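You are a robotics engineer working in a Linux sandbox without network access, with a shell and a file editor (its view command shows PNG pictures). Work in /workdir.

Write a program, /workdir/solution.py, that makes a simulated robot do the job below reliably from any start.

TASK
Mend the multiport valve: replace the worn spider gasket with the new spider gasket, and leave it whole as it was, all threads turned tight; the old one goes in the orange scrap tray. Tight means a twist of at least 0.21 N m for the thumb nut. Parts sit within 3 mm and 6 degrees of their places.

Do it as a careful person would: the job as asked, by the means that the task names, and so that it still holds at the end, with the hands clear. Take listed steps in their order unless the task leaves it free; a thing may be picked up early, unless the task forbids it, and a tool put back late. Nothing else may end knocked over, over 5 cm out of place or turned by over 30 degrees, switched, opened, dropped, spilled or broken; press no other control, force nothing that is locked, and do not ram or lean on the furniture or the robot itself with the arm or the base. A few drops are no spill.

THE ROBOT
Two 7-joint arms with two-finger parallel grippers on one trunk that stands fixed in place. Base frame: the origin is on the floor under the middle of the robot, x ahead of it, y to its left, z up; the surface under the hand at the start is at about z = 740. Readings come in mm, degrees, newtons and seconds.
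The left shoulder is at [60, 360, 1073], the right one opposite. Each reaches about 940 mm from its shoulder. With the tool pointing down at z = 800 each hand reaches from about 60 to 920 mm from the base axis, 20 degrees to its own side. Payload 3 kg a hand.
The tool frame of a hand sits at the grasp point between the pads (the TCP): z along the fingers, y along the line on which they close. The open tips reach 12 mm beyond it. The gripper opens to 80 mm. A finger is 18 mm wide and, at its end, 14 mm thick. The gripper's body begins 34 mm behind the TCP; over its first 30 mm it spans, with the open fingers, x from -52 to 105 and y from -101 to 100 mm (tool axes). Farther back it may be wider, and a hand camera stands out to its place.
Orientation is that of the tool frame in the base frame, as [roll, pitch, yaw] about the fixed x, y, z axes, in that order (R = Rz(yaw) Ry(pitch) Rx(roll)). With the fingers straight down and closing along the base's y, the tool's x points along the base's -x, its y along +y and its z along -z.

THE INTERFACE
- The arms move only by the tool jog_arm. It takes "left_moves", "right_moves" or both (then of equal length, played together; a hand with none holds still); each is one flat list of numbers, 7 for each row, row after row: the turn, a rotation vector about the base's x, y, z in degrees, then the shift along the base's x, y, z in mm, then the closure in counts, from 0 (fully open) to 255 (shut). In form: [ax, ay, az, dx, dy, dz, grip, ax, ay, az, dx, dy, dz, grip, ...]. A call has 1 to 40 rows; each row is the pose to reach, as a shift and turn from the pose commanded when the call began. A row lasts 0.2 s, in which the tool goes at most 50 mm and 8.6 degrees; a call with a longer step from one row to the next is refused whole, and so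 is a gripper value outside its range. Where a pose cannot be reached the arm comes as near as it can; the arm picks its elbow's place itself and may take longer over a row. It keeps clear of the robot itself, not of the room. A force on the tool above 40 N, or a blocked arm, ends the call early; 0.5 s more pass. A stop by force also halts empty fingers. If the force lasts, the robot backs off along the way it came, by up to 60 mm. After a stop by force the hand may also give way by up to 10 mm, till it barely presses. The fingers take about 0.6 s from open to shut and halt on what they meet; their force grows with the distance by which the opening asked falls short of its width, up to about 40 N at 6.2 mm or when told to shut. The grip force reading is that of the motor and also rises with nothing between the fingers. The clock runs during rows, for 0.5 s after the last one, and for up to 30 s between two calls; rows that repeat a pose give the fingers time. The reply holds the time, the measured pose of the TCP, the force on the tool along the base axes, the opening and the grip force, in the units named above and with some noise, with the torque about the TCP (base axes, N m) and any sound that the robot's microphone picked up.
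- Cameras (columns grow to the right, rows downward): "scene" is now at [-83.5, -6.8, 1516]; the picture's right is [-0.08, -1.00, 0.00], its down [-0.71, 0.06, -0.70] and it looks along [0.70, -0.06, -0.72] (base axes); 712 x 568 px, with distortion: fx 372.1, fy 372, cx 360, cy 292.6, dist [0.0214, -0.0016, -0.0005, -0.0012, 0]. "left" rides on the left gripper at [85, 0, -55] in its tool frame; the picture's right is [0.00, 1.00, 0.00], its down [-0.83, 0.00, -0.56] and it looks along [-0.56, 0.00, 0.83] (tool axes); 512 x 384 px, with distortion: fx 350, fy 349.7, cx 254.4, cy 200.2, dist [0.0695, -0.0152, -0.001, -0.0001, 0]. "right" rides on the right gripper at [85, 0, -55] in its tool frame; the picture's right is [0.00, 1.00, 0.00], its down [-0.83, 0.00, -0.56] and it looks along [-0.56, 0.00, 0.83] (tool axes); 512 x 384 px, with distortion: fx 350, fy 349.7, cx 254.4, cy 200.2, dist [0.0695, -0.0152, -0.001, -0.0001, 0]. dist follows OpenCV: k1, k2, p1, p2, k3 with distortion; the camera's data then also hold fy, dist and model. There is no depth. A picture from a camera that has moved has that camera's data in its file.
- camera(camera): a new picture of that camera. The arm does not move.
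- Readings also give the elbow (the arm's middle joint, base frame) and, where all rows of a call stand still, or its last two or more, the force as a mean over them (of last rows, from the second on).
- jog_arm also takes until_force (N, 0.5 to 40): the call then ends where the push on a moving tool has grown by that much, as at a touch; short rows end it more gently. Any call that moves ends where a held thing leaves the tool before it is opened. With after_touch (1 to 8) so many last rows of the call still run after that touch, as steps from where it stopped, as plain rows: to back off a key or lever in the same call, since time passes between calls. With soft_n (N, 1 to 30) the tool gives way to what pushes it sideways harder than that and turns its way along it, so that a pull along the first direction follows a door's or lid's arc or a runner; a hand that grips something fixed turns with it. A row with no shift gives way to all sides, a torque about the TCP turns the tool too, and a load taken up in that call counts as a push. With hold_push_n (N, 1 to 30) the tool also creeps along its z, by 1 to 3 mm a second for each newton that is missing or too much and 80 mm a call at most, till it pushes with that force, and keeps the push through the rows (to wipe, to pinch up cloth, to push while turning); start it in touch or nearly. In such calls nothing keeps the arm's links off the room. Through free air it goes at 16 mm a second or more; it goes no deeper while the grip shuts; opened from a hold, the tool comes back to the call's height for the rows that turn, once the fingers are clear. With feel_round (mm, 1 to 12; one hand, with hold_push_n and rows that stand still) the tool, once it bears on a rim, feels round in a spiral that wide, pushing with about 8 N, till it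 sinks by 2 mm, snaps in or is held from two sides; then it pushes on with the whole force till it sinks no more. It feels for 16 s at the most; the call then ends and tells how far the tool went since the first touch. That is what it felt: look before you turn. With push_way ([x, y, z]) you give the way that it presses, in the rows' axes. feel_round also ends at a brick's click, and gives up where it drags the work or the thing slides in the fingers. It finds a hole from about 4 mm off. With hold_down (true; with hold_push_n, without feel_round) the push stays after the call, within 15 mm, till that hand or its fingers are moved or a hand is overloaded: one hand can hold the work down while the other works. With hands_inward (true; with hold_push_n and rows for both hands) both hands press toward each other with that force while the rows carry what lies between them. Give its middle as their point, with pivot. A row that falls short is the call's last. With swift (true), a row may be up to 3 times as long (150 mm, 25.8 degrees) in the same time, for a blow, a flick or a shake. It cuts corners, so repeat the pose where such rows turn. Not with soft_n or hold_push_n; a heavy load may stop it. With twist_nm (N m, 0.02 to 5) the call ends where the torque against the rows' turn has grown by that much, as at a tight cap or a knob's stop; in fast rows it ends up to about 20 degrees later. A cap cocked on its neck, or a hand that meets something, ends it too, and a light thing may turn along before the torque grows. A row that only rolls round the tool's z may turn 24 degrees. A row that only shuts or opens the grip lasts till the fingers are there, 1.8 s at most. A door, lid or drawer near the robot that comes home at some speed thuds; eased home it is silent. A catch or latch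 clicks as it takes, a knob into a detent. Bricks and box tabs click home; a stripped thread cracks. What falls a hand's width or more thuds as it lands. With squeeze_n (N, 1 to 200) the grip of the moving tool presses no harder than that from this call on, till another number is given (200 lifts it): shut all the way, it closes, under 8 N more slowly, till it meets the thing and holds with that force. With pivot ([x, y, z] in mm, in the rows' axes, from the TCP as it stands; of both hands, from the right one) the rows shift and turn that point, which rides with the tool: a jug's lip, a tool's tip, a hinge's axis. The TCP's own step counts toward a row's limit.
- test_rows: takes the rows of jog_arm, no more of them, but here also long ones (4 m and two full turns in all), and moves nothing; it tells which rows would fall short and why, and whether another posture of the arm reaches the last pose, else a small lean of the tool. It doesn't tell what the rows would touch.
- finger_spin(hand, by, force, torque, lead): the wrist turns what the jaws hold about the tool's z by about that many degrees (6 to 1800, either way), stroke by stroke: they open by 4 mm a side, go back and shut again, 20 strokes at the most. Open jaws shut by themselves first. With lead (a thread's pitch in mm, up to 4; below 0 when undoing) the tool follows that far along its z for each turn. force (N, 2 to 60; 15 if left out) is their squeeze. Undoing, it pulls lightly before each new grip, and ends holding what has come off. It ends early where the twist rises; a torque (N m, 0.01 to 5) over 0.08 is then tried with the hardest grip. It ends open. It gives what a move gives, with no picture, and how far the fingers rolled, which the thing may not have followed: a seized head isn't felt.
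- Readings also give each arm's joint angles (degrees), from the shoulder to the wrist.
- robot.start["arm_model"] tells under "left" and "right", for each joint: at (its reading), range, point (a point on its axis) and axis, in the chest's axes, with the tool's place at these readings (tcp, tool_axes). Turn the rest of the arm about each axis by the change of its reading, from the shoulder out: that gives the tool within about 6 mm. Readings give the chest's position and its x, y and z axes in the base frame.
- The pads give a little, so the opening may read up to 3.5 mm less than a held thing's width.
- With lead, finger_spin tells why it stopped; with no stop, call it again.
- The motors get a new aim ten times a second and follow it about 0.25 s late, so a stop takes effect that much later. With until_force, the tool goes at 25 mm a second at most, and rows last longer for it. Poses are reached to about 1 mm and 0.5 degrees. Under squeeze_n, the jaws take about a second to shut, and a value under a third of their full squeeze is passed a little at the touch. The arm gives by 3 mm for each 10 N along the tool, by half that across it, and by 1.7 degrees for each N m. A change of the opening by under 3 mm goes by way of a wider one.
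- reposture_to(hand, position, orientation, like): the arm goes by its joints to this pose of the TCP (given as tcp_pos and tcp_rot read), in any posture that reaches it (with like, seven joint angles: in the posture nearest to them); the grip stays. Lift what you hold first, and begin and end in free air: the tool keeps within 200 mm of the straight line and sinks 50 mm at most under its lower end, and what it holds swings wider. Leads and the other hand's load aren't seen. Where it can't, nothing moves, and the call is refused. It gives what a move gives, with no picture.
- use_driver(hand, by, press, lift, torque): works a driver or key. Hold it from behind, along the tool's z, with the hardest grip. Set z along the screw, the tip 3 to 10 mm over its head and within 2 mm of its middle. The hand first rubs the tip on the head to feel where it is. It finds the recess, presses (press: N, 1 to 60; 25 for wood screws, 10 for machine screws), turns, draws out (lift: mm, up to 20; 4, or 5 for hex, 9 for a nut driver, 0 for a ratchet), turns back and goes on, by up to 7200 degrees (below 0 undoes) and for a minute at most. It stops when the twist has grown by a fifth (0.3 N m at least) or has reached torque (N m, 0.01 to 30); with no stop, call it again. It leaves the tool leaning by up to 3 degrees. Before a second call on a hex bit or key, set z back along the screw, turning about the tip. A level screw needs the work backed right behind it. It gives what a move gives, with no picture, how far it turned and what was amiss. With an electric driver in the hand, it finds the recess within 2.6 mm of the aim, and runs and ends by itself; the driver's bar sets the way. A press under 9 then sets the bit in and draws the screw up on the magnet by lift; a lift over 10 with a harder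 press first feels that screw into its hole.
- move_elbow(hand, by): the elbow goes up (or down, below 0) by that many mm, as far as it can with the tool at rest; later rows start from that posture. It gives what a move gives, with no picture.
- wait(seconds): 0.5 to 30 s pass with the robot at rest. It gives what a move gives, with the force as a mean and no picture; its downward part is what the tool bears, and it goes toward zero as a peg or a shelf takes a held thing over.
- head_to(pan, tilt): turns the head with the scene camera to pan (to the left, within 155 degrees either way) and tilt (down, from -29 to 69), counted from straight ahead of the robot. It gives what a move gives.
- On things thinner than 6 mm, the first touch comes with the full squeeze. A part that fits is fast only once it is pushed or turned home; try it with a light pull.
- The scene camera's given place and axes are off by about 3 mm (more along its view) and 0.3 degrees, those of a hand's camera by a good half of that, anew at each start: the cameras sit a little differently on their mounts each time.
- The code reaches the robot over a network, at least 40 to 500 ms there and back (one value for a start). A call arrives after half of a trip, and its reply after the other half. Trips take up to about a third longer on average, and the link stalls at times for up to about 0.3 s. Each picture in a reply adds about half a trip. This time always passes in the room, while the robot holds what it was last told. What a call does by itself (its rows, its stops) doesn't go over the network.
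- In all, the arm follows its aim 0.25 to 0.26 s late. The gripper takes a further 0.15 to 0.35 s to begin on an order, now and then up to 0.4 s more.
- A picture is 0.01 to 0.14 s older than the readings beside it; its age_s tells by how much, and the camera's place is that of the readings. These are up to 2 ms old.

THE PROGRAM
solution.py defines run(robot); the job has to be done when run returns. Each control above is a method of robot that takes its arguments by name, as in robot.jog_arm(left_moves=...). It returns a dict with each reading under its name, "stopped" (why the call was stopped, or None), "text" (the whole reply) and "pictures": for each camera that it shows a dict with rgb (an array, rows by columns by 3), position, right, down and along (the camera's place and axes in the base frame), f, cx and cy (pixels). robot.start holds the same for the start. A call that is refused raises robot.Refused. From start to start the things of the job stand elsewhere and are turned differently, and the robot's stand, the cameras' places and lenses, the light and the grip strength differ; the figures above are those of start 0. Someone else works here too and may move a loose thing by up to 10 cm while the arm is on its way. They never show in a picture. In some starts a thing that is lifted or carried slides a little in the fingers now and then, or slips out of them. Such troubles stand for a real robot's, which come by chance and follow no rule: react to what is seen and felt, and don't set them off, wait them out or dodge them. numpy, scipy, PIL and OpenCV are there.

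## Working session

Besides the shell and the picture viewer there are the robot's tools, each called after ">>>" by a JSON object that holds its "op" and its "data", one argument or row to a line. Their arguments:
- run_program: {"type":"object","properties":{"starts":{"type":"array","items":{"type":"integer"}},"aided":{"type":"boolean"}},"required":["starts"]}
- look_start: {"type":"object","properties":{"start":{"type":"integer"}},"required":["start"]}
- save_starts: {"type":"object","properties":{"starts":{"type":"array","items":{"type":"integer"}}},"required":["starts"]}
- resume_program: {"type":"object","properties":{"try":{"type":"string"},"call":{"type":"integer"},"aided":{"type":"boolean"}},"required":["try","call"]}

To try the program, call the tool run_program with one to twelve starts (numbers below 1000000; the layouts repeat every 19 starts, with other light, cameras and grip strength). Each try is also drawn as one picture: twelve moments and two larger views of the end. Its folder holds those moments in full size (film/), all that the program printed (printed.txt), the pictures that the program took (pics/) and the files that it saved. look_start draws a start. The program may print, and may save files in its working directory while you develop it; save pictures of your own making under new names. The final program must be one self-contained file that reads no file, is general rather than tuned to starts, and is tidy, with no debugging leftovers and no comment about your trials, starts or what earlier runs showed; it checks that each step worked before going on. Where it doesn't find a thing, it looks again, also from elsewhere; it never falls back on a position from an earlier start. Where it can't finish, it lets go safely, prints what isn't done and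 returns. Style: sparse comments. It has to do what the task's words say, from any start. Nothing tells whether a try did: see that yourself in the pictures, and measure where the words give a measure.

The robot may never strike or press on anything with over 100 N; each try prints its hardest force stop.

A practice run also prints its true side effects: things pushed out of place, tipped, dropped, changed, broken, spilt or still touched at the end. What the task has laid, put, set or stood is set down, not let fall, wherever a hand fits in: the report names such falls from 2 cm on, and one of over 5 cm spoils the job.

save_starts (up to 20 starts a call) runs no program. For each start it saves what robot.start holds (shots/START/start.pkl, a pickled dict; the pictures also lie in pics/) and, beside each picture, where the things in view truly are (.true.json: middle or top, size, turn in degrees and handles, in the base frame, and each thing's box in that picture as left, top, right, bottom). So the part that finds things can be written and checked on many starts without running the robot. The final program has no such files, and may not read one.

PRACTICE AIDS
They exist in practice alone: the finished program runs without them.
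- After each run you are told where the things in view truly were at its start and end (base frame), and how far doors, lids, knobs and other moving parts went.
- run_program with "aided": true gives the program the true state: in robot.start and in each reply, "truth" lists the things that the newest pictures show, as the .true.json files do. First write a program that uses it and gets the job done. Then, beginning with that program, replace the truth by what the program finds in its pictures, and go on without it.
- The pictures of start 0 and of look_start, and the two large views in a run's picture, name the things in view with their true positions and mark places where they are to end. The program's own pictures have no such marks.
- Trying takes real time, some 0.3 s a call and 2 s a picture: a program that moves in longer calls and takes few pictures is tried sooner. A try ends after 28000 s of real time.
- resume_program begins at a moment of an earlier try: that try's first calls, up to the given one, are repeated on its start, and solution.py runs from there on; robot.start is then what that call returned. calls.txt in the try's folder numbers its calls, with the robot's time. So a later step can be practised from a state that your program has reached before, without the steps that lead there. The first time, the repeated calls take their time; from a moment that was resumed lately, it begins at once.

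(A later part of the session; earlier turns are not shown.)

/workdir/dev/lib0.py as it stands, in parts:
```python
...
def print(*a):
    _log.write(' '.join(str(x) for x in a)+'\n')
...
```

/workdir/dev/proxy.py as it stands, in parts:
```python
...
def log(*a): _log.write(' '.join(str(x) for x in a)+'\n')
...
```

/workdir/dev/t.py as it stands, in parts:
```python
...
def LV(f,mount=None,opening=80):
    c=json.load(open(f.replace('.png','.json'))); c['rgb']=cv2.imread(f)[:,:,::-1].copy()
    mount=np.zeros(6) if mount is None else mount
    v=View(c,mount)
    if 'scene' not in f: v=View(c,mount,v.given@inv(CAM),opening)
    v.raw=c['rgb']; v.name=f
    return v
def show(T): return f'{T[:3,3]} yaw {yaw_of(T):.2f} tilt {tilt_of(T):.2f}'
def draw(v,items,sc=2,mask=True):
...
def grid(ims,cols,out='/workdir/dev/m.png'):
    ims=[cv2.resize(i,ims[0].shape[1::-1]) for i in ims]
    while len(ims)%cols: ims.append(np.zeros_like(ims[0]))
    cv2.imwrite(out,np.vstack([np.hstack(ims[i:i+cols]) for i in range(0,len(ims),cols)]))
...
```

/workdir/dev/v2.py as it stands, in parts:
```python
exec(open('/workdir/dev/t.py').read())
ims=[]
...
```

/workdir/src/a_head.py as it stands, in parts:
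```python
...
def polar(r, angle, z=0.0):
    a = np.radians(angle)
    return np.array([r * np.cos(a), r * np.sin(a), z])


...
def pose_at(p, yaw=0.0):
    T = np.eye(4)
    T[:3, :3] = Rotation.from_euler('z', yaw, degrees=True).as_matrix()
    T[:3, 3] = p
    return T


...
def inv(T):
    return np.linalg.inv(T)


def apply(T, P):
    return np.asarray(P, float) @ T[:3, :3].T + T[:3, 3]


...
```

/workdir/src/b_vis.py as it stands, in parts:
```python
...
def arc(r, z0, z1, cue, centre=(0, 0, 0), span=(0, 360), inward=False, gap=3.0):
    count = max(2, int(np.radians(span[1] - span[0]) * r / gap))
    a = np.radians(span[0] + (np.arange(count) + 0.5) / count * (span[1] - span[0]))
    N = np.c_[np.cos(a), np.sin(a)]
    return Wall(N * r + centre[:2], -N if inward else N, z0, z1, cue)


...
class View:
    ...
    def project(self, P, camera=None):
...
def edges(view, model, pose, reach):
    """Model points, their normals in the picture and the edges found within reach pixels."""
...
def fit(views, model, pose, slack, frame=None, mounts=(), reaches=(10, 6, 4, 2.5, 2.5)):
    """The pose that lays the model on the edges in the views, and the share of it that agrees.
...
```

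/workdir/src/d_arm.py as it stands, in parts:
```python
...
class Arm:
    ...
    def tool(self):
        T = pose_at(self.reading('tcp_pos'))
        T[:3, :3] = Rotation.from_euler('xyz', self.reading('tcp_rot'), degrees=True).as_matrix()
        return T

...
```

>>> {"op": "run_program", "data": {
  "starts": [5,12,17,9],
  "aided": true
}}

```text
start 5: the program ran to its end; ended at 146 s after 102 calls; force stops 0; side effects: none; picture: runs/015_start5/film.png
truly, at the start (base frame, mm): new spider gasket middle [797.0, -276.0, 763.0], turned -82.0 degrees; valve cover middle [797.0, 40.0, 851.0], turned -90.0 degrees; valve handle middle [744.0, 40.0, 887.0], turned -90.0 degrees; thumb nut middle [872.0, 40.0, 853.0], turned -90.0 degrees; thumb nut middle [727.0, 115.0, 853.0], turned -90.0 degrees; thumb nut middle [727.0, -36.0, 853.0], turned -90.0 degrees; scrap top [800.0, 440.0, 744.0], turned -90.0 degrees; gasket board middle [796.0, -276.0, 750.0], turned -82.0 degrees
truly, at the end (base frame, mm): new spider gasket middle [797.0, -276.0, 763.0], turned -82.0 degrees; valve cover middle [797.0, 40.0, 851.0], turned -90.0 degrees; valve handle middle [763.0, 256.0, 752.0], turned -90.0 degrees; thumb nut middle [872.0, 40.0, 855.0], turned -145.0 degrees; thumb nut middle [727.0, 115.0, 853.0], turned -90.0 degrees; thumb nut middle [727.0, -36.0, 853.0], turned -90.0 degrees; leaflet middle [1079.0, 110.0, 873.0], turned -97.0 degrees; gasket board middle [796.0, -276.0, 750.0], turned -82.0 degrees; orange scrap tray middle [800.0, 440.0, 752.0], turned -90.0 degrees

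start 12: the program ran to its end; ended at 153 s after 103 calls; force stops 0; side effects: none; picture: runs/015_start12/film.png
truly, at the start (base frame, mm): new spider gasket middle [783.0, -326.0, 763.0], turned -80.0 degrees; valve cover middle [796.0, -60.0, 851.0], turned -90.0 degrees; valve handle middle [744.0, -60.0, 887.0], turned -90.0 degrees; thumb nut middle [872.0, -60.0, 853.0], turned -90.0 degrees; thumb nut middle [727.0, 15.0, 853.0], turned -90.0 degrees; thumb nut middle [727.0, -135.0, 853.0], turned -90.0 degrees; scrap top [800.0, 340.0, 744.0], turned -90.0 degrees
truly, at the end (base frame, mm): new spider gasket middle [783.0, -326.0, 763.0], turned -80.0 degrees; valve cover middle [796.0, -60.0, 851.0], turned -90.0 degrees; valve handle middle [645.0, -307.0, 752.0], turned -34.0 degrees; thumb nut middle [872.0, -60.0, 855.0], turned -139.0 degrees; thumb nut middle [727.0, 15.0, 853.0], turned -90.0 degrees; thumb nut middle [727.0, -135.0, 853.0], turned -90.0 degrees; scrap top [800.0, 340.0, 744.0], turned -90.0 degrees; leaflet middle [1040.0, -90.0, 873.0], turned -99.0 degrees; gasket board middle [782.0, -326.0, 750.0], turned -80.0 degrees; orange scrap tray middle [800.0, 340.0, 752.0], turned -90.0 degrees

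start 17: the program ran to its end; ended at 93 s after 72 calls; force stops 0; side effects: none; picture: runs/015_start17/film.png
truly, at the start (base frame, mm): new spider gasket middle [753.0, -397.0, 763.0], turned -123.0 degrees; valve cover middle [697.0, 40.0, 851.0], turned -90.0 degrees; valve handle middle [644.0, 40.0, 887.0], turned -90.0 degrees; thumb nut middle [772.0, 40.0, 853.0], turned -90.0 degrees; thumb nut middle [627.0, 115.0, 853.0], turned -90.0 degrees; thumb nut middle [627.0, -36.0, 853.0], turned -90.0 degrees; scrap top [700.0, 440.0, 744.0], turned -90.0 degrees; gasket board middle [753.0, -396.0, 750.0], turned -123.0 degrees; orange scrap tray middle [700.0, 440.0, 752.0], turned -90.0 degrees; leaflet middle [918.0, -44.0, 873.0], turned -87.0 degrees
truly, at the end (base frame, mm): new spider gasket middle [753.0, -397.0, 763.0], turned -123.0 degrees; valve rotor middle [680.0, 41.0, 849.0], turned -90.0 degrees; valve cover middle [697.0, 40.0, 851.0], turned -90.0 degrees; valve handle middle [663.0, 254.0, 752.0], turned -90.0 degrees; thumb nut middle [772.0, 40.0, 855.0], turned 147.0 degrees; thumb nut middle [627.0, 115.0, 853.0], turned -90.0 degrees; thumb nut middle [627.0, -36.0, 853.0], turned -90.0 degrees; scrap top [700.0, 440.0, 744.0], turned -90.0 degrees; leaflet middle [918.0, -44.0, 873.0], turned -87.0 degrees; orange scrap tray middle [700.0, 440.0, 752.0], turned -90.0 degrees

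start 9: the program ran to its end; ended at 107 s after 72 calls; force stops 0; side effects: none; picture: runs/015_start9/film.png
truly, at the start (base frame, mm): new spider gasket middle [811.0, -410.0, 763.0], turned -78.0 degrees; valve cover middle [746.0, -110.0, 851.0], turned -90.0 degrees; valve handle middle [694.0, -110.0, 887.0], turned -90.0 degrees; thumb nut middle [822.0, -110.0, 853.0], turned -90.0 degrees; thumb nut middle [677.0, -35.0, 853.0], turned -90.0 degrees; thumb nut middle [677.0, -186.0, 853.0], turned -90.0 degrees; scrap top [750.0, 290.0, 744.0], turned -90.0 degrees
truly, at the end (base frame, mm): new spider gasket middle [811.0, -410.0, 763.0], turned -78.0 degrees; valve rotor middle [730.0, -109.0, 849.0], turned -90.0 degrees; valve cover middle [746.0, -110.0, 851.0], turned -90.0 degrees; valve handle middle [621.0, 105.0, 751.0], turned -90.0 degrees; thumb nut middle [822.0, -110.0, 855.0], turned 147.0 degrees; thumb nut middle [677.0, -35.0, 853.0], turned -90.0 degrees; thumb nut middle [677.0, -186.0, 853.0], turned -90.0 degrees; scrap top [750.0, 290.0, 744.0], turned -90.0 degrees; leaflet middle [1053.0, -176.0, 873.0], turned -95.0 degrees; gasket board middle [810.0, -410.0, 750.0], turned -78.0 degrees; orange scrap tray middle [750.0, 290.0, 752.0], turned -90.0 degrees
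```

```bash
cd /workdir; sed -n '38,200p' runs/015_start5/log.txt | cut -c1-330
```

```text
#34 47.6 jog left_mo=12 p[780.7 41.1 951.0] r[-179.8 0.0 -179.9] F[0.5 0.7 -0.6] Mz-0.01 w45.0 g0.1 j7 23.6
#35 47.6 cam camera=left
#36 49.1 jog left_mo=4 p[780.2 39.7 892.7] r[-179.8 0.0 179.8] F[-0.1 -0.3 0.3] Mz0.01 w45.0 g0.0 j7 23.4
#37 50.8 jog left_mo=1 p[780.1 39.8 892.5] r[-179.8 0.0 179.8] F[0.0 -0.4 0.5] Mz0.0 w25.5 g38.0 j7 23.4
#38 50.8 cam camera=left
   T valve handle [744.0, 40.0, 887.0] yaw -90.0 tilt 3 [872.0, 903.0]
#39 52.3 jog left_mo=4 p[780.1 40.7 945.0] r[-179.9 0.1 179.8] F[0.1 1.0 -0.1] Mz0.0 w25.5 g37.5 j7 23.4
#40 52.3 cam camera=left
   T valve handle [744.0, 41.0, 940.0] yaw -90.0 tilt 3 [924.0, 956.0]
#41 53.6 jog left_mo=3 p[780.4 39.9 914.9] r[-179.8 0.1 179.8] F[0.5 0.5 0.2] Mz-0.01 w25.5 g37.9 j7 23.5
#42 53.6 cam camera=left
   T valve handle [744.0, 40.0, 910.0] yaw -90.0 tilt 3 [894.0, 926.0]
#43 56.1 jog left_mo=15,until_f=5 p[780.1 40.4 904.1] r[-179.9 0.0 179.8] F[-0.3 -0.1 -1.0] Mz0.01 w25.5 g38.0 j7 23.4
     >> stopped in row 9 (left hand): the force on the tool changed by as much as was asked; the commanded pose now lies on the row's line, as far along as the tool got
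#44 56.1 cam camera=left
   T valve handle [744.0, 40.0, 899.0] yaw -90.0 tilt 3 [883.0, 915.0]
#45 57.6 jog left_mo=1 p[780.2 40.4 904.3] r[-179.9 0.0 179.8] F[0.5 -0.2 1.2] Mz-0.01 w44.6 g0.0 j7 23.4
#46 58.7 jog left_mo=2 p[779.8 40.5 949.9] r[-179.8 0.1 179.8] F[-0.2 0.5 0.4] Mz-0.03 w44.6 g0.2 j7 23.5
#47 58.7 cam camera=left
   T valve handle [744.0, 40.0, 888.0] yaw -90.0 tilt 3 [872.0, 903.0]
#48 59.6 jog left_mo=1 p[779.9 40.4 949.4] r[-179.9 0.0 179.8] F[-0.1 0.8 -0.1] Mz-0.01 w44.6 g0.0 j7 23.5
#49 59.6 cam camera=left
#50 61.1 jog left_mo=4 p[780.4 39.3 892.4] r[-179.9 -0.1 -179.7] F[-0.2 0.0 0.3] Mz-0.03 w44.6 g0.0 j7 24.0
#51 62.8 jog left_mo=1 p[780.4 39.5 892.2] r[-179.9 -0.1 -179.7] F[-0.4 1.5 -1.2] Mz-0.03 w25.7 g38.0 j7 24.0
#52 62.8 cam camera=left
   T valve handle [744.0, 40.0, 888.0] yaw -90.0 tilt 3 [872.0, 903.0]
#53 64.4 jog left_mo=4 p[780.3 39.6 943.6] r[-179.9 -0.1 -179.7] F[0.1 -0.7 -1.8] Mz-0.02 w25.7 g38.0 j7 24.0
#54 64.4 cam camera=left
   T valve handle [744.0, 40.0, 939.0] yaw -90.0 tilt 3 [923.0, 955.0]
#55 66.2 jog left_mo=5 p[810.7 231.6 945.9] r[179.9 0.0 -179.7] F[-0.5 0.4 0.2] Mz0.02 w25.7 g38.5 j7 9.3
#56 66.2 cam camera=left
   T valve handle [774.0, 232.0, 941.0] yaw -90.0 tilt 3 [926.0, 957.0]
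#57 67.3 jog left_mo=1 p[801.4 255.8 945.9] r[179.8 0.0 -179.7] F[0.0 0.8 -0.9] Mz-0.02 w25.7 g38.5 j7 7.5
#58 67.3 cam camera=left
   T valve handle [765.0, 256.0, 941.0] yaw -90.0 tilt 3 [925.0, 957.0]
#59 69.4 jog left_mo=6 p[801.4 256.0 783.8] r[179.9 -0.1 -179.8] F[0.3 0.7 -0.8] Mz-0.02 w25.7 g37.9 j7 7.3
#60 72.3 jog left_mo=12,until_f=4 p[800.4 255.7 759.0] r[179.9 -0.3 -179.8] F[-0.1 -0.5 0.2] Mz-0.02 w25.6 g37.7 j7 7.2
     >> stopped in row 12 (left hand): the force on the tool changed by as much as was asked; the commanded pose now lies on the row's line, as far along as the tool got
#61 72.3 cam camera=left
   T valve handle [764.0, 256.0, 755.0] yaw -90.0 tilt 2 [741.0, 770.0]
#62 73.7 jog left_mo=1 p[800.7 255.6 759.4] r[179.9 -0.3 -179.8] F[0.4 -1.0 -0.6] Mz0.02 w44.7 g0.2 j7 7.2
#63 74.8 jog left_mo=2 p[799.4 255.8 848.1] r[179.9 -0.2 -179.8] F[1.1 -0.8 1.4] Mz0.01 w44.7 g0.0 j7 7.3
#64 74.8 cam camera=left
   T valve handle [763.0, 256.0, 752.0] yaw -90.0 tilt 0 [740.0, 764.0]
#65 76.2 jog left_mo=3 p[800.1 254.0 958.5] r[179.9 -0.2 -179.8] F[-0.1 0.3 -0.6] Mz-0.01 w44.7 g0.0 j7 7.6
#66 78.0 jog left_mo=6 p[721.2 39.6 979.7] r[-180.0 0.1 158.5] F[0.4 -0.2 0.4] Mz0.03 w40.7 g0.1 j7 6.0
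#67 80.2 jog left_mo=8 p[719.9 39.3 980.5] r[180.0 0.3 -21.9] F[1.0 1.0 0.0] Mz0.02 w40.7 g0.1 j7 -164.1
#68 81.5 jog left_mo=4 p[832.1 54.0 946.2] r[-180.0 -29.7 -21.6] F[0.3 -1.0 0.6] Mz0.06 w40.7 g0.1 j7 -161.0
#69 81.5 cam camera=left
#70 83.3 jog left_mo=5 p[871.2 38.1 865.7] r[180.0 -29.8 -21.6] F[-0.3 0.3 -0.2] Mz-0.02 w40.7 g0.0 j7 -165.1
#71 83.3 cam camera=left
#72 test_rows {'stopped': None, 'text': 'left hand would fall short: row 9, 10, 11, 12, 13, 14, 15, 16, 17, 18 (row 9: joint 7 at its end (1 is at the shoulder); short by 0.0 mm and 4.0 degrees; no clear posture reaches the last pose from here)', 'left hand would fall short': 'row 9, 10, 11, 12, 13, 14, 15, 16, 17, 18 (row 9: jo
#73 test_rows {'stopped': None, 'text': 'left hand would fall short: row 11, 12, 13, 14, 15, 16, 17, 18 (row 11: the arm is stretched; short by 3.0 mm and 6.0 degrees; no clear posture reaches the last pose from here)', 'left hand would fall short': 'row 11, 12, 13, 14, 15, 16, 17, 18 (row 11: the arm is stretched; short by 3.0 
#74 test_rows {'stopped': None, 'text': 'left hand would fall short: row 10, 11, 12, 13, 14, 15, 16, 17, 18 (row 10: joint 2, 7 at its end (1 is at the shoulder); short by 3.0 mm and 7.0 degrees; no clear posture reaches the last pose from here)', 'left hand would fall short': 'row 10, 11, 12, 13, 14, 15, 16, 17, 18 (row 10: joi
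#75 test_rows {'stopped': None, 'text': 'left hand would fall short: row 12, 13, 14, 15, 16, 17, 18 (row 12: the arm is stretched; short by 2.0 mm and 5.0 degrees; no clear posture reaches the last pose from here)', 'left hand would fall short': 'row 12, 13, 14, 15, 16, 17, 18 (row 12: the arm is stretched; short by 2.0 mm and 5
#76 84.9 jog left_mo=2 p[871.7 39.8 866.6] r[179.9 -30.1 -33.6] F[-0.2 -0.2 0.2] Mz0.0 w40.7 g0.2 j7 -182.1
#77 86.1 jog left_mo=1 p[872.2 39.5 866.5] r[-180.0 -30.1 -33.5] F[-0.2 1.5 0.0] Mz0.02 w28.9 g37.9 j7 -182.0
#78 87.3 jog left_mo=3 p[872.2 39.5 866.6] r[180.0 -30.1 -11.5] F[0.8 2.4 0.3] Mz-0.04 w28.9 g38.4 j7 -151.6
#79 88.5 jog left_mo=3 p[872.2 39.6 866.7] r[-180.0 -29.8 10.5] F[1.1 1.8 0.5] Mz0.01 w28.9 g37.8 j7 -127.8
#80 90.0 jog left_mo=1 p[872.3 39.6 866.8] r[-180.0 -29.8 10.5] F[0.2 1.0 -0.7] Mz-0.01 w41.0 g0.0 j7 -127.8
#81 90.0 cam camera=left
   T thumb nut [872.0, 40.0, 853.0] yaw -46.0 tilt 0 [836.0, 870.0]
   T thumb nut [727.0, 115.0, 853.0] yaw -90.0 tilt 0 [836.0, 870.0]
   T thumb nut [727.0, -36.0, 853.0] yaw -90.0 tilt 0 [836.0, 870.0]
#82 91.9 jog left_mo=6 p[872.4 39.0 867.3] r[-179.7 -29.9 -34.1] F[0.0 -0.2 -0.6] Mz0.01 w41.0 g0.1 j7 -182.8
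#83 93.3 jog left_mo=1 p[872.4 39.3 867.1] r[-179.8 -29.9 -33.9] F[-1.7 0.3 0.2] Mz-0.03 w28.2 g38.0 j7 -182.7
#84 94.5 jog left_mo=3 p[872.5 39.4 867.2] r[-179.8 -29.9 -11.4] F[-0.6 -1.0 -0.5] Mz-0.01 w28.2 g38.0 j7 -151.9
#85 95.7 jog left_mo=3 p[872.5 39.6 867.3] r[-179.9 -29.9 10.5] F[-0.5 -1.8 1.5] Mz0.04 w28.2 g37.9 j7 -127.9
#86 97.2 jog left_mo=1 p[872.5 39.6 866.0] r[-179.9 -30.0 10.4] F[-0.4 0.8 0.2] Mz0.01 w41.2 g0.1 j7 -127.9
#87 97.2 cam camera=left
   T thumb nut [872.0, 40.0, 853.0] yaw -1.0 tilt 0 [836.0, 870.0]
   T thumb nut [727.0, 115.0, 853.0] yaw -90.0 tilt 0 [836.0, 870.0]
   T thumb nut [727.0, -36.0, 853.0] yaw -90.0 tilt 0 [836.0, 870.0]
#88 99.2 jog left_mo=6 p[871.8 39.6 866.7] r[-179.8 -30.2 -33.9] F[0.3 -1.0 0.4] Mz0.04 w41.2 g0.1 j7 -182.6
#89 100.3 jog left_mo=1 p[871.8 39.9 866.3] r[-179.8 -30.1 -33.7] F[-0.4 0.3 0.5] Mz0.01 w28.7 g38.0 j7 -182.5
#90 101.5 jog left_mo=3 p[871.8 39.8 866.4] r[-179.9 -30.0 -11.6] F[-0.5 1.0 0.6] Mz0.04 w28.7 g38.2 j7 -152.0
#91 102.7 jog left_mo=3 p[871.8 39.7 866.4] r[-179.9 -30.0 10.6] F[-6.4 2.8 1.6] Mz0.01 w28.7 g37.9 j7 -127.7
#92 104.3 jog left_mo=1 p[871.8 39.8 866.4] r[-179.9 -30.0 10.6] F[0.3 0.4 -0.8] Mz0.01 w41.0 g0.1 j7 -127.6
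#93 104.3 cam camera=left
   T thumb nut [872.0, 40.0, 853.0] yaw 43.0 tilt 0 [836.0, 870.0]
   T thumb nut [727.0, 115.0, 853.0] yaw -90.0 tilt 0 [836.0, 870.0]
   T thumb nut [727.0, -36.0, 853.0] yaw -90.0 tilt 0 [836.0, 870.0]
#94 106.3 jog left_mo=6 p[871.5 39.5 867.2] r[-179.7 -29.8 -33.8] F[0.8 0.5 -0.7] Mz0.03 w41.0 g0.1 j7 -182.7
#95 115.2 jog left_mo=32 p[872.7 40.1 867.2] r[180.0 -30.0 -33.5] F[0.0 0.3 0.2] Mz0.03 w37.7 g0.1 j7 -183.0
#96 115.2 cam camera=left
   T thumb nut [872.0, 40.0, 854.0] yaw 132.0 tilt 0 [837.0, 871.0]
   T thumb nut [727.0, 115.0, 853.0] yaw -90.0 tilt 0 [836.0, 870.0]
   T thumb nut [727.0, -36.0, 853.0] yaw -90.0 tilt 0 [836.0, 870.0]
#97 124.5 jog left_mo=32 p[872.3 39.5 866.8] r[-179.9 -29.7 -33.6] F[0.0 0.8 -0.9] Mz0.03 w37.7 g0.0 j7 -183.3
#98 124.5 cam camera=left
   T thumb nut [872.0, 40.0, 854.0] yaw -140.0 tilt 0 [837.0, 871.0]
   T thumb nut [727.0, 115.0, 853.0] yaw -90.0 tilt 0 [836.0, 870.0]
   T thumb nut [727.0, -36.0, 853.0] yaw -90.0 tilt 0 [836.0, 870.0]
#99 135.4 jog left_mo=32,swift=True p[872.1 39.0 867.3] r[-179.5 -29.9 -34.1] F[0.3 -0.3 -0.8] Mz0.0 w37.7 g0.0 j7 -184.0
#100 135.4 cam camera=left
   T thumb nut [872.0, 40.0, 855.0] yaw 38.0 tilt 0 [838.0, 872.0]
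   T thumb nut [727.0, 115.0, 853.0] yaw -90.0 tilt 0 [836.0, 870.0]
   T thumb nut [727.0, -36.0, 853.0] yaw -90.0 tilt 0 [836.0, 870.0]
#101 145.7 jog left_mo=32,swift=True p[872.1 40.2 866.9] r[-179.9 -29.7 -33.7] F[0.1 1.2 0.3] Mz0.01 w37.6 g0.0 j7 -184.4
#102 145.7 cam camera=left
   T thumb nut [872.0, 40.0, 855.0] yaw -145.0 tilt 0 [838.0, 872.0]
   T thumb nut [727.0, 115.0, 853.0] yaw -90.0 tilt 0 [836.0, 870.0]
   T thumb nut [727.0, -36.0, 853.0] yaw -90.0 tilt 0 [836.0, 870.0]
```

```bash
cd /workdir; for s in 12 17 9; do echo == $s; grep -A1 -E "^#(3[6-9]|4[0-7]) " runs/015_start$s/log.txt | grep -v "^--\|cam " | cut -c1-200; done; grep -h test_rows runs/015_start12/log.txt | cut -c1-200; tail -n 14 runs/015_start9/log.txt | cut -c1-200;  tail -n 14 runs/015_start17/log.txt | cut -c1-200; sed -n 1,38p runs/015_start9/log.txt | grep -v cam | cut -c1-180
```

```text
== 12
#36 50.3 jog right_m=4 p[781.1 -61.1 892.1] r[-179.9 -0.2 179.9] F[0.5 0.2 -0.3] Mz-0.02 w44.9 g0.1 j7 22.6
#37 52.1 jog right_m=1 p[781.4 -60.9 892.1] r[180.0 -0.1 179.9] F[1.2 0.6 0.9] Mz-0.01 w25.5 g45.2 j7 22.6
   T valve handle [744.0, -61.0, 888.0] yaw -90.0 tilt 3 [872.0, 904.0]
#39 53.8 jog right_m=4 p[781.8 -60.2 945.9] r[180.0 -0.1 179.9] F[0.6 -1.2 -0.4] Mz0.0 w25.5 g44.9 j7 22.7
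   T valve handle [744.0, -60.0, 942.0] yaw -90.0 tilt 3 [926.0, 957.0]
#41 55.3 jog right_m=3 p[781.4 -60.8 915.7] r[180.0 -0.1 179.9] F[0.2 0.4 -0.5] Mz0.0 w25.5 g44.1 j7 22.7
   T valve handle [744.0, -61.0, 912.0] yaw -90.0 tilt 3 [896.0, 927.0]
#43 59.3 jog right_m=15,until_f=5 p[781.4 -60.8 891.8] r[180.0 -0.1 179.9] F[0.9 -0.3 -0.3] Mz0.01 w25.5 g44.9 j7 22.7
     >> stopped in row 15 (right hand): the force on the tool changed by as much as was asked; the commanded pose now lies on the row's line, as far along as the tool got
   T valve handle [744.0, -61.0, 888.0] yaw -90.0 tilt 3 [872.0, 903.0]
#45 60.6 jog right_m=1 p[781.4 -60.8 891.9] r[180.0 -0.1 179.9] F[-1.1 -0.5 -0.9] Mz0.0 w44.6 g0.0 j7 22.7
#46 61.6 jog right_m=2 p[780.7 -58.6 949.4] r[180.0 -0.1 179.9] F[-0.2 0.2 0.1] Mz0.0 w44.6 g0.1 j7 22.8
   T valve handle [744.0, -61.0, 888.0] yaw -90.0 tilt 3 [872.0, 903.0]
== 17
#36 46.5 jog left_mo=4 p[679.6 40.0 891.9] r[-179.8 0.0 179.8] F[-0.4 0.1 -0.6] Mz0.02 w45.2 g0.1 j7 27.6
#37 48.3 jog left_mo=1 p[679.9 39.8 891.9] r[-179.8 0.1 179.8] F[0.5 -0.1 -0.7] Mz0.0 w25.9 g43.1 j7 27.6
   T valve handle [644.0, 40.0, 888.0] yaw -90.0 tilt 3 [872.0, 903.0]
#39 49.8 jog left_mo=4 p[680.3 41.2 944.7] r[-179.8 0.0 179.8] F[0.1 0.1 -0.9] Mz0.0 w25.9 g42.9 j7 27.5
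   T valve handle [644.0, 41.0, 941.0] yaw -90.0 tilt 3 [925.0, 957.0]
#41 51.1 jog left_mo=3 p[680.7 41.9 915.0] r[-179.8 0.1 179.8] F[-0.1 0.1 -0.3] Mz0.0 w25.9 g42.7 j7 27.4
   T valve handle [644.0, 42.0, 911.0] yaw -90.0 tilt 3 [895.0, 926.0]
#43 54.8 jog left_mo=15,until_f=5 p[679.4 40.2 891.8] r[-179.8 0.0 179.8] F[-0.2 -1.0 0.6] Mz-0.02 w25.9 g43.1 j7 27.6
     >> stopped in row 15 (left hand): the force on the tool changed by as much as was asked; the commanded pose now lies on the row's line, as far along as the tool got
   T valve handle [643.0, 40.0, 888.0] yaw -90.0 tilt 3 [872.0, 903.0]
#45 56.2 jog left_mo=1 p[679.4 40.2 891.8] r[179.7 0.0 179.8] F[-0.2 -0.6 0.6] Mz-0.02 w44.6 g0.0 j7 28.0
#46 57.2 jog left_mo=2 p[680.2 39.2 951.2] r[179.7 0.0 179.8] F[0.0 0.8 -0.9] Mz0.03 w44.6 g0.1 j7 28.0
   T valve handle [643.0, 40.0, 888.0] yaw -90.0 tilt 3 [872.0, 903.0]
== 9
#36 54.7 jog right_m=4 p[729.3 -110.1 891.8] r[-179.9 -0.4 -179.9] F[-0.6 -0.1 -0.7] Mz0.01 w44.7 g0.1 j7 18.0
#37 56.0 jog right_m=1 p[729.4 -110.1 892.2] r[-179.9 -0.4 -179.9] F[0.5 0.3 0.3] Mz0.01 w25.9 g42.8 j7 18.0
   T valve handle [694.0, -110.0, 888.0] yaw -90.0 tilt 3 [872.0, 903.0]
#39 57.9 jog right_m=4 p[729.5 -110.2 945.5] r[-179.9 -0.4 -179.9] F[0.7 0.6 -0.6] Mz0.0 w25.9 g42.6 j7 18.3
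   T valve handle [694.0, -110.0, 941.0] yaw -90.0 tilt 3 [925.0, 957.0]
#41 59.5 jog right_m=3 p[729.9 -108.4 915.7] r[-179.9 -0.3 -179.9] F[-1.6 0.0 -1.0] Mz-0.02 w25.9 g43.3 j7 18.3
   T valve handle [694.0, -108.0, 911.0] yaw -90.0 tilt 3 [895.0, 927.0]
#43 62.4 jog right_m=15,until_f=5 p[729.6 -109.8 904.3] r[-179.9 -0.3 -179.9] F[-0.3 0.3 -0.5] Mz-0.01 w25.9 g43.2 j7 18.2
     >> stopped in row 9 (right hand): the force on the tool changed by as much as was asked; the commanded pose now lies on the row's line, as far along as the tool got
   T valve handle [694.0, -110.0, 899.0] yaw -90.0 tilt 3 [884.0, 915.0]
#45 64.1 jog right_m=1 p[728.8 -109.9 904.5] r[-179.9 -0.3 -179.9] F[-0.5 0.2 -0.1] Mz-0.02 w44.6 g0.1 j7 18.2
#46 65.3 jog right_m=2 p[728.9 -108.3 949.0] r[-179.9 -0.4 -179.9] F[1.0 -0.5 -0.5] Mz0.02 w44.6 g0.1 j7 18.6
   T valve handle [693.0, -111.0, 879.0] yaw -90.0 tilt 31 [834.0, 925.0]
#73 test_rows {'stopped': None, 'text': 'right hand would fall short: row 12, 13, 14, 15, 16, 17, 18 (row 12: the arm is stretched; short by 1.0 mm and 5.0 degrees; no clear posture reaches the last p
#74 test_rows {'stopped': None, 'text': 'right hand would fall short: row 10, 11, 12, 13, 14, 15, 16, 17, 18 (row 10: joint 2, 7 at its end (1 is at the shoulder); short by 1.0 mm and 6.0 degrees; no 
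#75 test_rows {'stopped': None, 'text': 'right hand would fall short: row 13, 14, 15, 16, 17, 18 (row 13: the arm is stretched; short by 2.0 mm and 5.0 degrees; no clear posture reaches the last pose 
#76 test_rows {'stopped': None, 'text': 'right hand would fall short: row 10, 11, 12, 13, 14, 15, 16, 17, 18 (row 10: joint 2, 7 at its end (1 is at the shoulder); short by 0.0 mm and 6.0 degrees; no 
#65 86.6 jog right_m=3 p[660.4 102.4 948.3] r[179.7 0.0 -180.0] F[-0.6 -0.5 -0.5] Mz0.0 w45.3 g0.1 j7 37.9
#66 88.9 jog right_m=7 p[822.5 -108.9 926.8] r[179.8 0.0 -179.9] F[0.3 0.2 0.1] Mz0.01 w41.3 g0.0 j7 17.9
#67 90.3 jog right_m=3 p[821.6 -109.9 866.4] r[179.8 0.1 -179.9] F[0.0 -0.1 -1.3] Mz-0.04 w41.3 g0.0 j7 17.8
#68 91.8 jog right_m=4 p[822.1 -109.1 867.2] r[179.7 0.0 94.6] F[-0.6 0.6 0.3] Mz0.0 w41.3 g0.0 j7 100.5
#69 98.9 jog right_m=28 p[821.5 -109.8 868.1] r[179.7 0.1 94.8] F[0.2 -0.9 0.0] Mz-0.01 w40.8 g0.3 j7 100.2
#70 98.9 cam camera=right
   T thumb nut [822.0, -110.0, 854.0] yaw -151.0 tilt 0 [837.0, 871.0]
   T thumb nut [677.0, -35.0, 853.0] yaw -90.0 tilt 0 [836.0, 870.0]
   T thumb nut [677.0, -186.0, 853.0] yaw -90.0 tilt 0 [836.0, 870.0]
#71 106.6 jog right_m=28 p[822.1 -110.2 868.9] r[179.9 -0.2 94.8] F[0.1 1.0 -0.2] Mz0.04 w40.6 g0.1 j7 100.1
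#72 106.6 cam camera=right
   T thumb nut [822.0, -110.0, 855.0] yaw 147.0 tilt 0 [838.0, 872.0]
   T thumb nut [677.0, -35.0, 853.0] yaw -90.0 tilt 0 [836.0, 870.0]
   T thumb nut [677.0, -186.0, 853.0] yaw -90.0 tilt 0 [836.0, 870.0]
#65 73.2 jog left_mo=3 p[698.2 254.8 958.2] r[-179.8 -0.1 -179.8] F[0.2 -0.2 -0.8] Mz-0.03 w44.7 g0.0 j7 8.9
#66 75.0 jog left_mo=6 p[770.2 42.6 926.6] r[-180.0 0.2 180.0] F[0.5 1.4 0.1] Mz-0.02 w40.7 g0.2 j7 24.7
#67 76.2 jog left_mo=3 p[769.8 40.7 867.3] r[-179.9 0.2 180.0] F[0.9 0.4 -0.4] Mz0.0 w40.7 g0.0 j7 24.8
#68 78.7 jog left_mo=10 p[771.6 41.2 866.7] r[-179.9 0.4 -39.8] F[-0.5 -1.0 -0.2] Mz0.03 w40.7 g0.2 j7 -183.7
#69 85.5 jog left_mo=28 p[771.4 40.9 868.5] r[-179.6 0.2 -39.7] F[0.9 -0.2 0.8] Mz0.02 w41.3 g0.1 j7 -183.6
#70 85.5 cam camera=left
   T thumb nut [772.0, 40.0, 854.0] yaw -152.0 tilt 0 [837.0, 871.0]
   T thumb nut [627.0, 115.0, 853.0] yaw -90.0 tilt 0 [836.0, 870.0]
   T thumb nut [627.0, -36.0, 853.0] yaw -90.0 tilt 0 [836.0, 870.0]
#71 92.6 jog left_mo=28 p[772.0 41.2 869.0] r[-180.0 0.3 -39.4] F[0.0 0.2 0.2] Mz0.03 w40.4 g0.1 j7 -183.8
#72 92.6 cam camera=left
   T thumb nut [772.0, 40.0, 855.0] yaw 147.0 tilt 0 [838.0, 872.0]
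   T thumb nut [627.0, 115.0, 853.0] yaw -90.0 tilt 0 [836.0, 870.0]
   T thumb nut [627.0, -36.0, 853.0] yaw -90.0 tilt 0 [836.0, 870.0]
#1 2.9 jog left_mo=11 p[377.8 481.1 1018.9] r[-179.8 0.0 179.9] F[-0.9 -0.1 0.1] Mz0.01 w80.1 g0.0 j7 -8.2
#2 5.2 jog right_m=8 p[380.1 -482.0 1018.7] r[179.8 0.1 -180.0] F[0.2 1.1 -0.4] Mz-0.03 w79.9 g0.0 j7 -13.8
#3 6.5 hea pan=0,tilt=48
#5 9.6 jog left_mo=10 p[726.8 288.2 934.1] r[-179.9 -15.1 -180.0] F[0.2 0.7 -0.1] Mz-0.02 w80.1 g0.0 j7 1.2
#7 11.1 jog left_mo=2 p[727.4 288.9 988.5] r[-179.8 -0.2 180.0] F[-0.3 -0.7 -0.8] Mz0.02 w80.1 g0.0 j7 2.1
#8 14.2 jog left_mo=11 p[692.2 -125.9 984.1] r[179.9 0.2 -146.2] F[0.4 -0.1 -0.4] Mz0.0 w80.1 g0.2 j7 69.7
     >> left hand out of reach, approached as far as the arm can: row 10 (row 10: the arm is stretched; short by 11.0 mm and 1.0 degrees)
#10 16.5 jog left_mo=6 p[615.6 -108.8 1027.0] r[-179.6 9.8 -179.9] F[-0.4 0.6 -0.3] Mz-0.03 w80.1 g0.1 j7 42.5
#12 18.5 jog left_mo=7 p[673.7 -110.0 1004.1] r[-179.9 -5.3 163.8] F[0.7 0.8 0.9] Mz0.05 w80.1 g0.0 j7 20.1
     >> left hand out of reach, approached as far as the arm can: row 3 (row 3: the arm is stretched; short by 4.0 mm and 1.0 degrees)
#14 21.2 jog left_mo=8 p[692.0 -2.9 1027.7] r[180.0 10.1 109.9] F[-0.4 0.3 0.1] Mz-0.02 w80.1 g0.1 j7 -43.4
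#16 23.5 jog left_mo=6 p[736.5 -62.8 989.7] r[179.9 0.9 78.0] F[-0.5 0.6 -0.2] Mz-0.02 w80.1 g0.0 j7 -69.1
     >> left hand out of reach, approached as far as the arm can: row 5 (row 5: the arm is stretched; short by 9.0 mm and 3.0 degrees)
#18 28.2 jog left_mo=16 p[380.5 481.5 1022.7] r[-179.6 0.2 -179.7] F[0.5 0.7 -0.4] Mz0.03 w80.1 g0.0 j7 -11.6
#19 31.6 jog right_m=11 p[804.3 -409.3 903.5] r[-179.8 -14.8 179.8] F[0.1 0.3 0.5] Mz0.0 w79.9 g0.0 j7 -4.6
#21 34.0 jog right_m=7 p[790.9 -426.8 874.2] r[-179.8 0.1 -139.9] F[-0.2 0.5 0.0] Mz0.01 w79.9 g0.1 j7 -44.8
#23 35.9 jog right_m=3 p[788.9 -426.4 992.4] r[-179.9 0.1 -140.0] F[-0.2 -0.4 0.8] Mz0.01 w79.9 g0.0 j7 -44.7
#24 39.3 jog right_m=13 p[702.6 -76.5 985.7] r[179.9 0.1 130.5] F[0.5 -0.6 0.6] Mz0.0 w79.9 g0.0 j7 71.5
#26 41.6 jog right_m=6 p[617.9 -80.5 1026.0] r[180.0 10.0 165.4] F[-0.7 -0.6 0.2] Mz0.01 w79.9 g0.1 j7 47.6
#28 44.1 jog right_m=7 p[732.4 -104.4 984.0] r[-179.9 -19.3 -162.2] F[-0.2 0.0 0.9] Mz0.0 w79.9 g0.1 j7 3.1
     >> right hand out of reach, approached as far as the arm can: row 6 (row 6: the arm is stretched; short by 10.0 mm and 3.0 degrees)
#30 47.1 jog right_m=7 p[665.1 -205.9 1027.3] r[-180.0 9.8 -124.6] F[-0.3 0.0 0.3] Mz0.0 w79.9 g0.0 j7 -47.0
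#32 49.4 jog right_m=6 p[730.8 -153.5 988.5] r[179.9 -0.4 -89.4] F[-0.2 0.1 -0.2] Mz-0.01 w79.9 g0.0 j7 -70.8
#34 52.9 jog right_m=12 p[729.9 -109.6 951.8] r[-179.9 -0.3 179.9] F[0.0 -0.1 -0.1] Mz0.04 w44.7 g0.1 j7 18.4
```

```bash
cd /workdir; cat >> dev/t.py <<'E'
import re
def truths(run):
    return {j['n']:j for j in map(json.loads,open(f'/workdir/runs/{run}/truth.txt'))}
def RV(run,n,mounts=None):
    f=glob.glob(f'/workdir/runs/{run}/pics/{n:03d}_*.png')[0]; side=f[:-4].split('_')[-1]
    w=truths(run)[n]['w'].get(side,80) if os.path.exists(f'/workdir/runs/{run}/truth.txt') else 80
    v=LV(f,None if mounts is None else mounts.get(side),w); v.side=side; return v
E
cat > dev/v3.py <<'E'
exec(open('/workdir/dev/t.py').read())
for s in (5,9):
  run=f'015_start{s}'; last={}
  for l in open(f'/workdir/runs/{run}/log.txt'):
    m=re.match(r'#(\d+) \S+ jog (left|right).* p\[(.*?)\] r\[(.*?)\]',l)
    if m: last[m[2]]=[np.array(m[k].split(),float) for k in (3,4)]
    m=re.match(r'#(\d+) \S+ cam camera=(left|right)',l)
    if m and int(m[1])<62:
        v=RV(run,int(m[1])); p,r=last[m[2]]; print(s,m[1],m[2],Rotation.from_euler('xyz',r,degrees=True).inv().apply(v.tool[:3,3]-p))
E
python3 dev/v3.py | awk '{printf "%s | ", $0; if (NR%3==0) print ""}'
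cat > dev/v4.py <<'E'
exec(open('/workdir/dev/t.py').read())
from scipy.optimize import least_squares
VV={5:(780,40),12:(780,-60),17:(680,40),9:(730,-110)}
def model(rd=69.3,zd=109,rn=14.7,z0=116,z1=130,rc=92,an=125):
    return [arc(rd,zd,zd,'pale')]+[arc(rn,z0,z1,'blue',polar(rc,a),gap=2) for a in (0,an,-an)]
data=[]
for s,V in VV.items():
    run=f'015_start{s}'; M={'left':np.zeros(6),'right':np.zeros(6)}
    tr=truths(run); ns=[n for n in tr if 4<n<34]
    vs=[RV(run,n,M) for n in ns]
    vs=[v for v in vs if np.linalg.norm(v.project(np.array([[*V,850]]))[0]-[256,192])<90]
    T,q=fit(vs,model(),pose_at([*V,740]),[5,5,3,.01,.01,3],mounts=list(M.values()))
    print(s,len(vs),show(T),round(q,2),M)
    data.append((vs,T,M))
def cost(**k):
    out=[]
    for vs,T,M in data:
        T,q=fit(vs,model(**k),T,[5,5,3,.01,.01,3],mounts=list(M.values()),reaches=(2.5,))
        e=np.concatenate([((v.project(apply(T,e[:,:3]))-e[:,5:7])*e[:,3:5]).sum(1) for v in vs for e in [edges(v,model(**k),T,3)]])
        out.append((np.mean(e**2/(e**2+.5)),T[2,3]))
    return np.mean(out,0)
base=dict(rd=69.3,zd=109,rn=14.7,z0=116,z1=130,rc=92,an=125)
for it in range(2):
  for k in base:
    c=[cost(**{**base,k:base[k]+d})[0] for d in (-.3,0,.3)]
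    base[k]+=np.clip(.15*(c[0]-c[2])/max(c[0]-2*c[1]+c[2],1e-6),-.5,.5)
  print({k:round(v,2) for k,v in base.items()},cost(**base))
for vs,T,M in data:
    T,q=fit(vs,model(**base),T,[5,5,3,.01,.01,3],mounts=list(M.values())); print(show(T),round(q,2),M)
grid([draw(v,[(model(**base),T)],.9) for vs,T,M in data for v in vs[::3][:4]],4)
E
time python3 dev/v4.py
```

```text
Traceback (most recent call last):
  File "/workdir/dev/v3.py", line 9, in <module>
    v=RV(run,int(m[1])); p,r=last[m[2]]; print(s,m[1],m[2],Rotation.from_euler('xyz',r,degrees=True).inv().apply(v.tool[:3,3]-p))
  File "<string>", line 44, in RV
IndexError: list index out of range
Traceback (most recent call last):
  File "/workdir/dev/v4.py", line 10, in <module>
    vs=[RV(run,n,M) for n in ns]
        ~~^^^^^^^^^
  File "<string>", line 44, in RV
IndexError: list index out of range

real	0m0.636s
user	0m0.663s
sys	0m0.086s
```

View /workdir/dev/m.png

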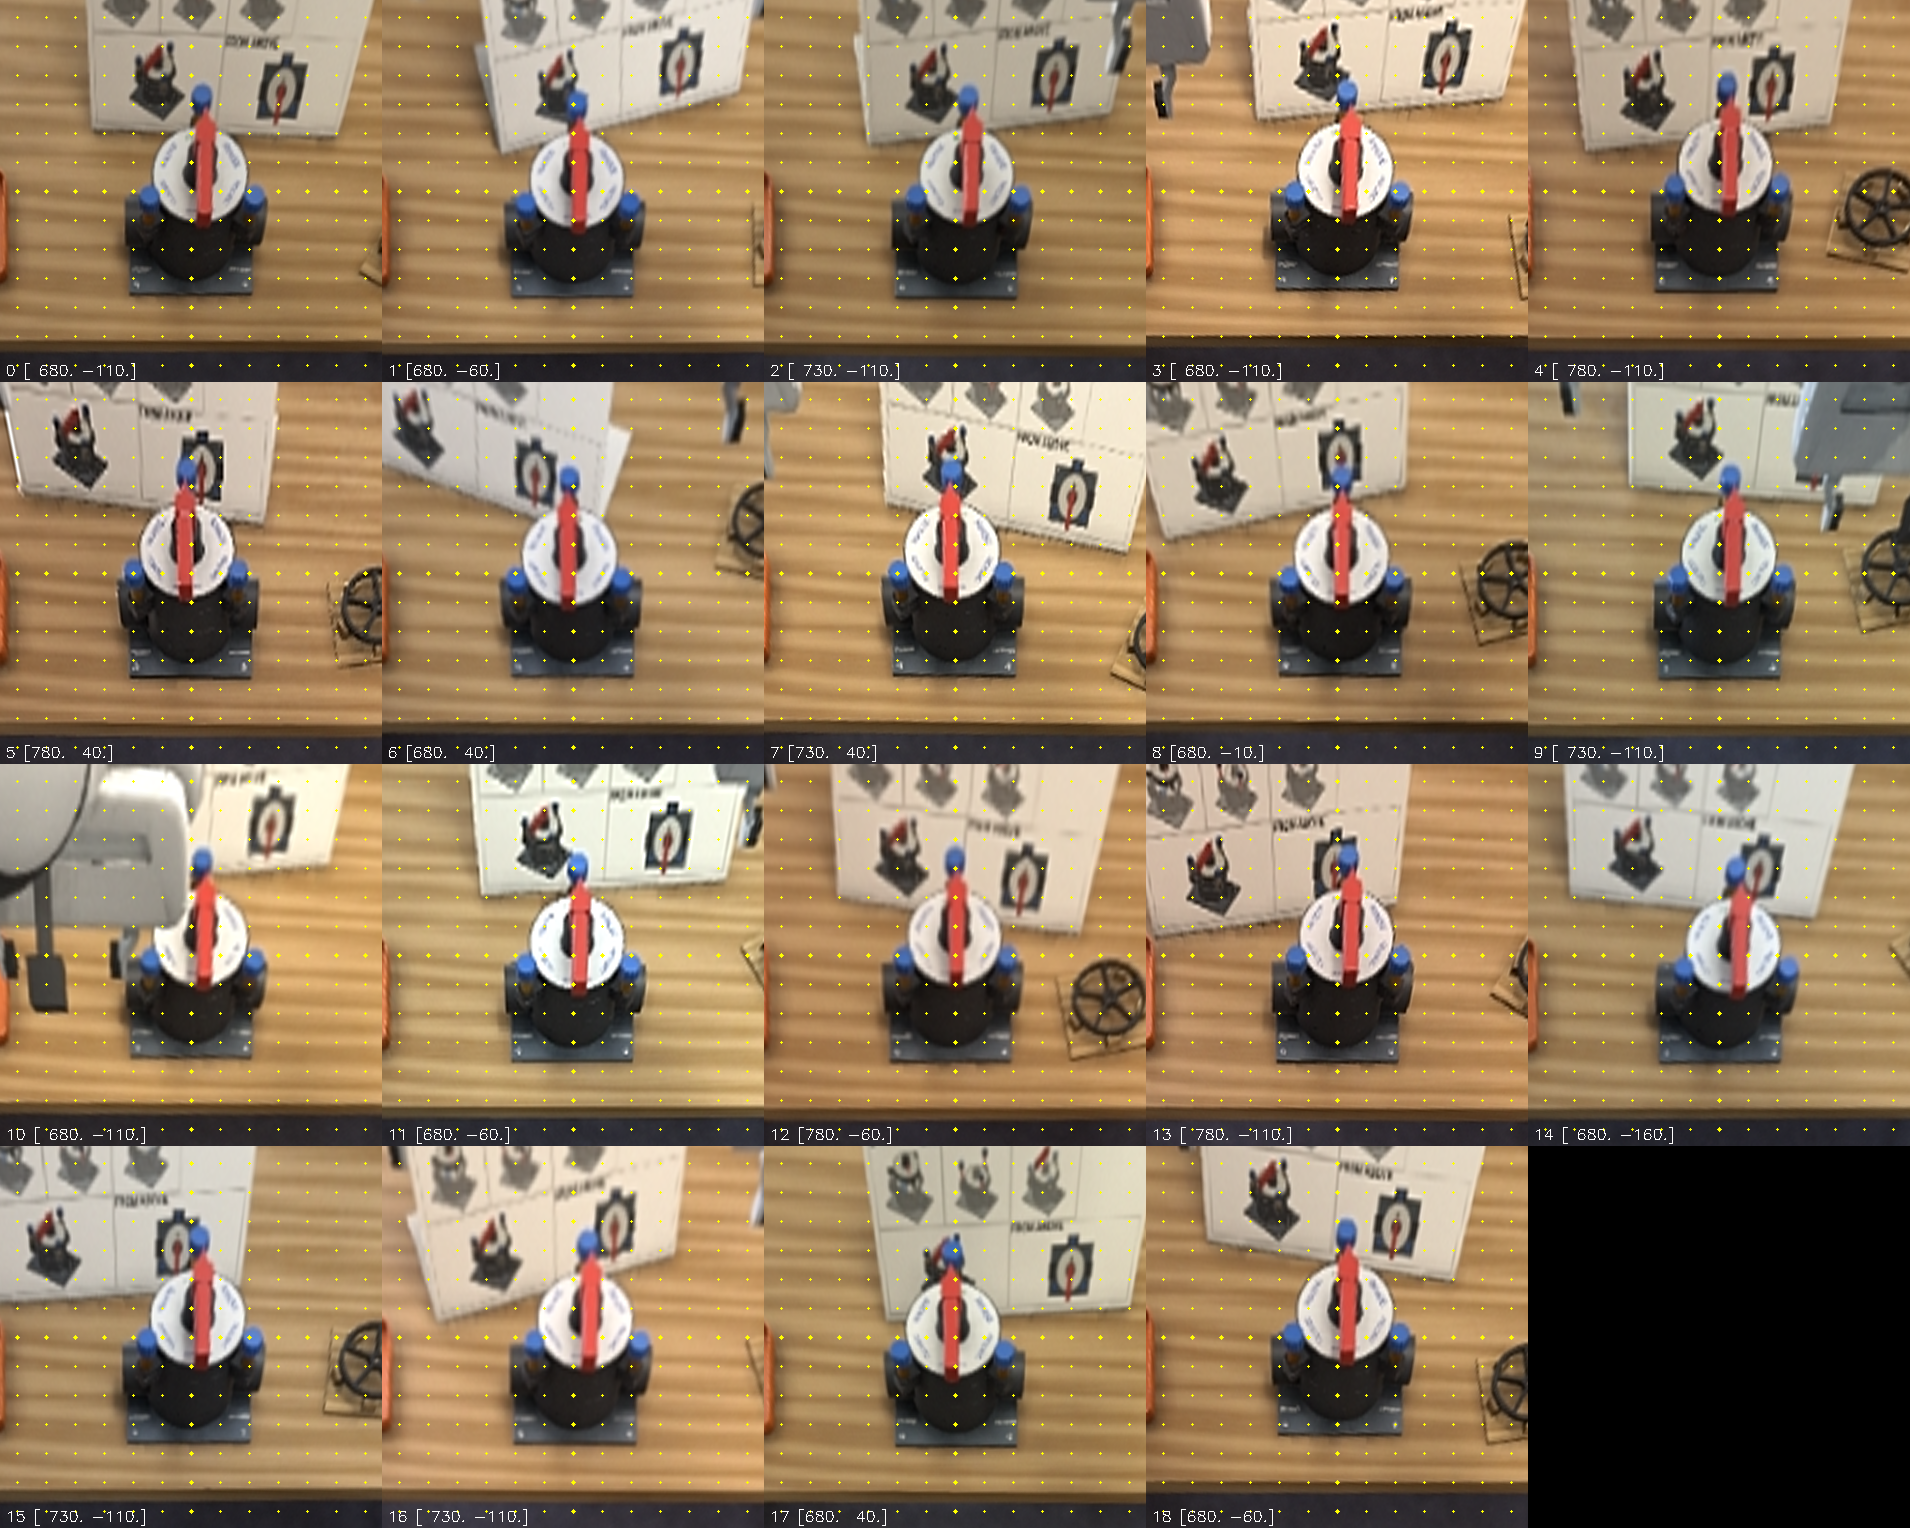

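```bash
cd /workdir; ls runs/015_start5/pics | grep png | tr '\n' ' '; head -12 runs/015_start5/calls.txt; grep "cam " runs/015_start5/log.txt | cut -d' ' -f1 | tr '\n' ' '; sed -n 68,80p runs/015_start5/calls.txt
```

```text
000_left.png 000_right.png 000_scene.png 005_scene.png 007_right.png 010_right.png 013_right.png 016_right.png 018_right.png 020_right.png 023_right.png 027_left.png 030_left.png 033_left.png 035_left.png 037_left.png 040_left.png 042_left.png 046_left.png 048_left.png 050_left.png 053_left.png 056_left.png 058_left.png 062_left.png 064_left.png 066_left.png 068_left.png 072_left.png 076_left.png 082_left.png 084_left.png 095_left.png 103_left.png 110_left.png 114_left.png 117_left.png 120_left.png 123_left.png 1 2.5 s jog_arm
2 6.0 s jog_arm
3 7.2 s head_to
4 7.3 s camera
5 11.2 s jog_arm
6 11.2 s camera
7 13.3 s jog_arm
8 13.4 s camera
9 14.6 s jog_arm
10 17.5 s jog_arm
11 17.6 s camera
12 19.5 s jog_arm
#4 #6 #8 #11 #13 #15 #17 #19 #22 #25 #27 #29 #31 #33 #35 #38 #40 #42 #44 #47 #49 #52 #54 #56 #58 #61 #64 #69 #71 #81 #87 #93 #96 #98 #100 #102 68 81.5 s jog_arm
69 81.6 s camera
70 83.3 s jog_arm
71 83.4 s camera
72 83.5 s test_rows
73 83.6 s test_rows
74 83.7 s test_rows
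75 83.8 s test_rows
76 84.9 s jog_arm
77 86.1 s jog_arm
78 87.3 s jog_arm
79 88.5 s jog_arm
80 90.0 s jog_arm
```

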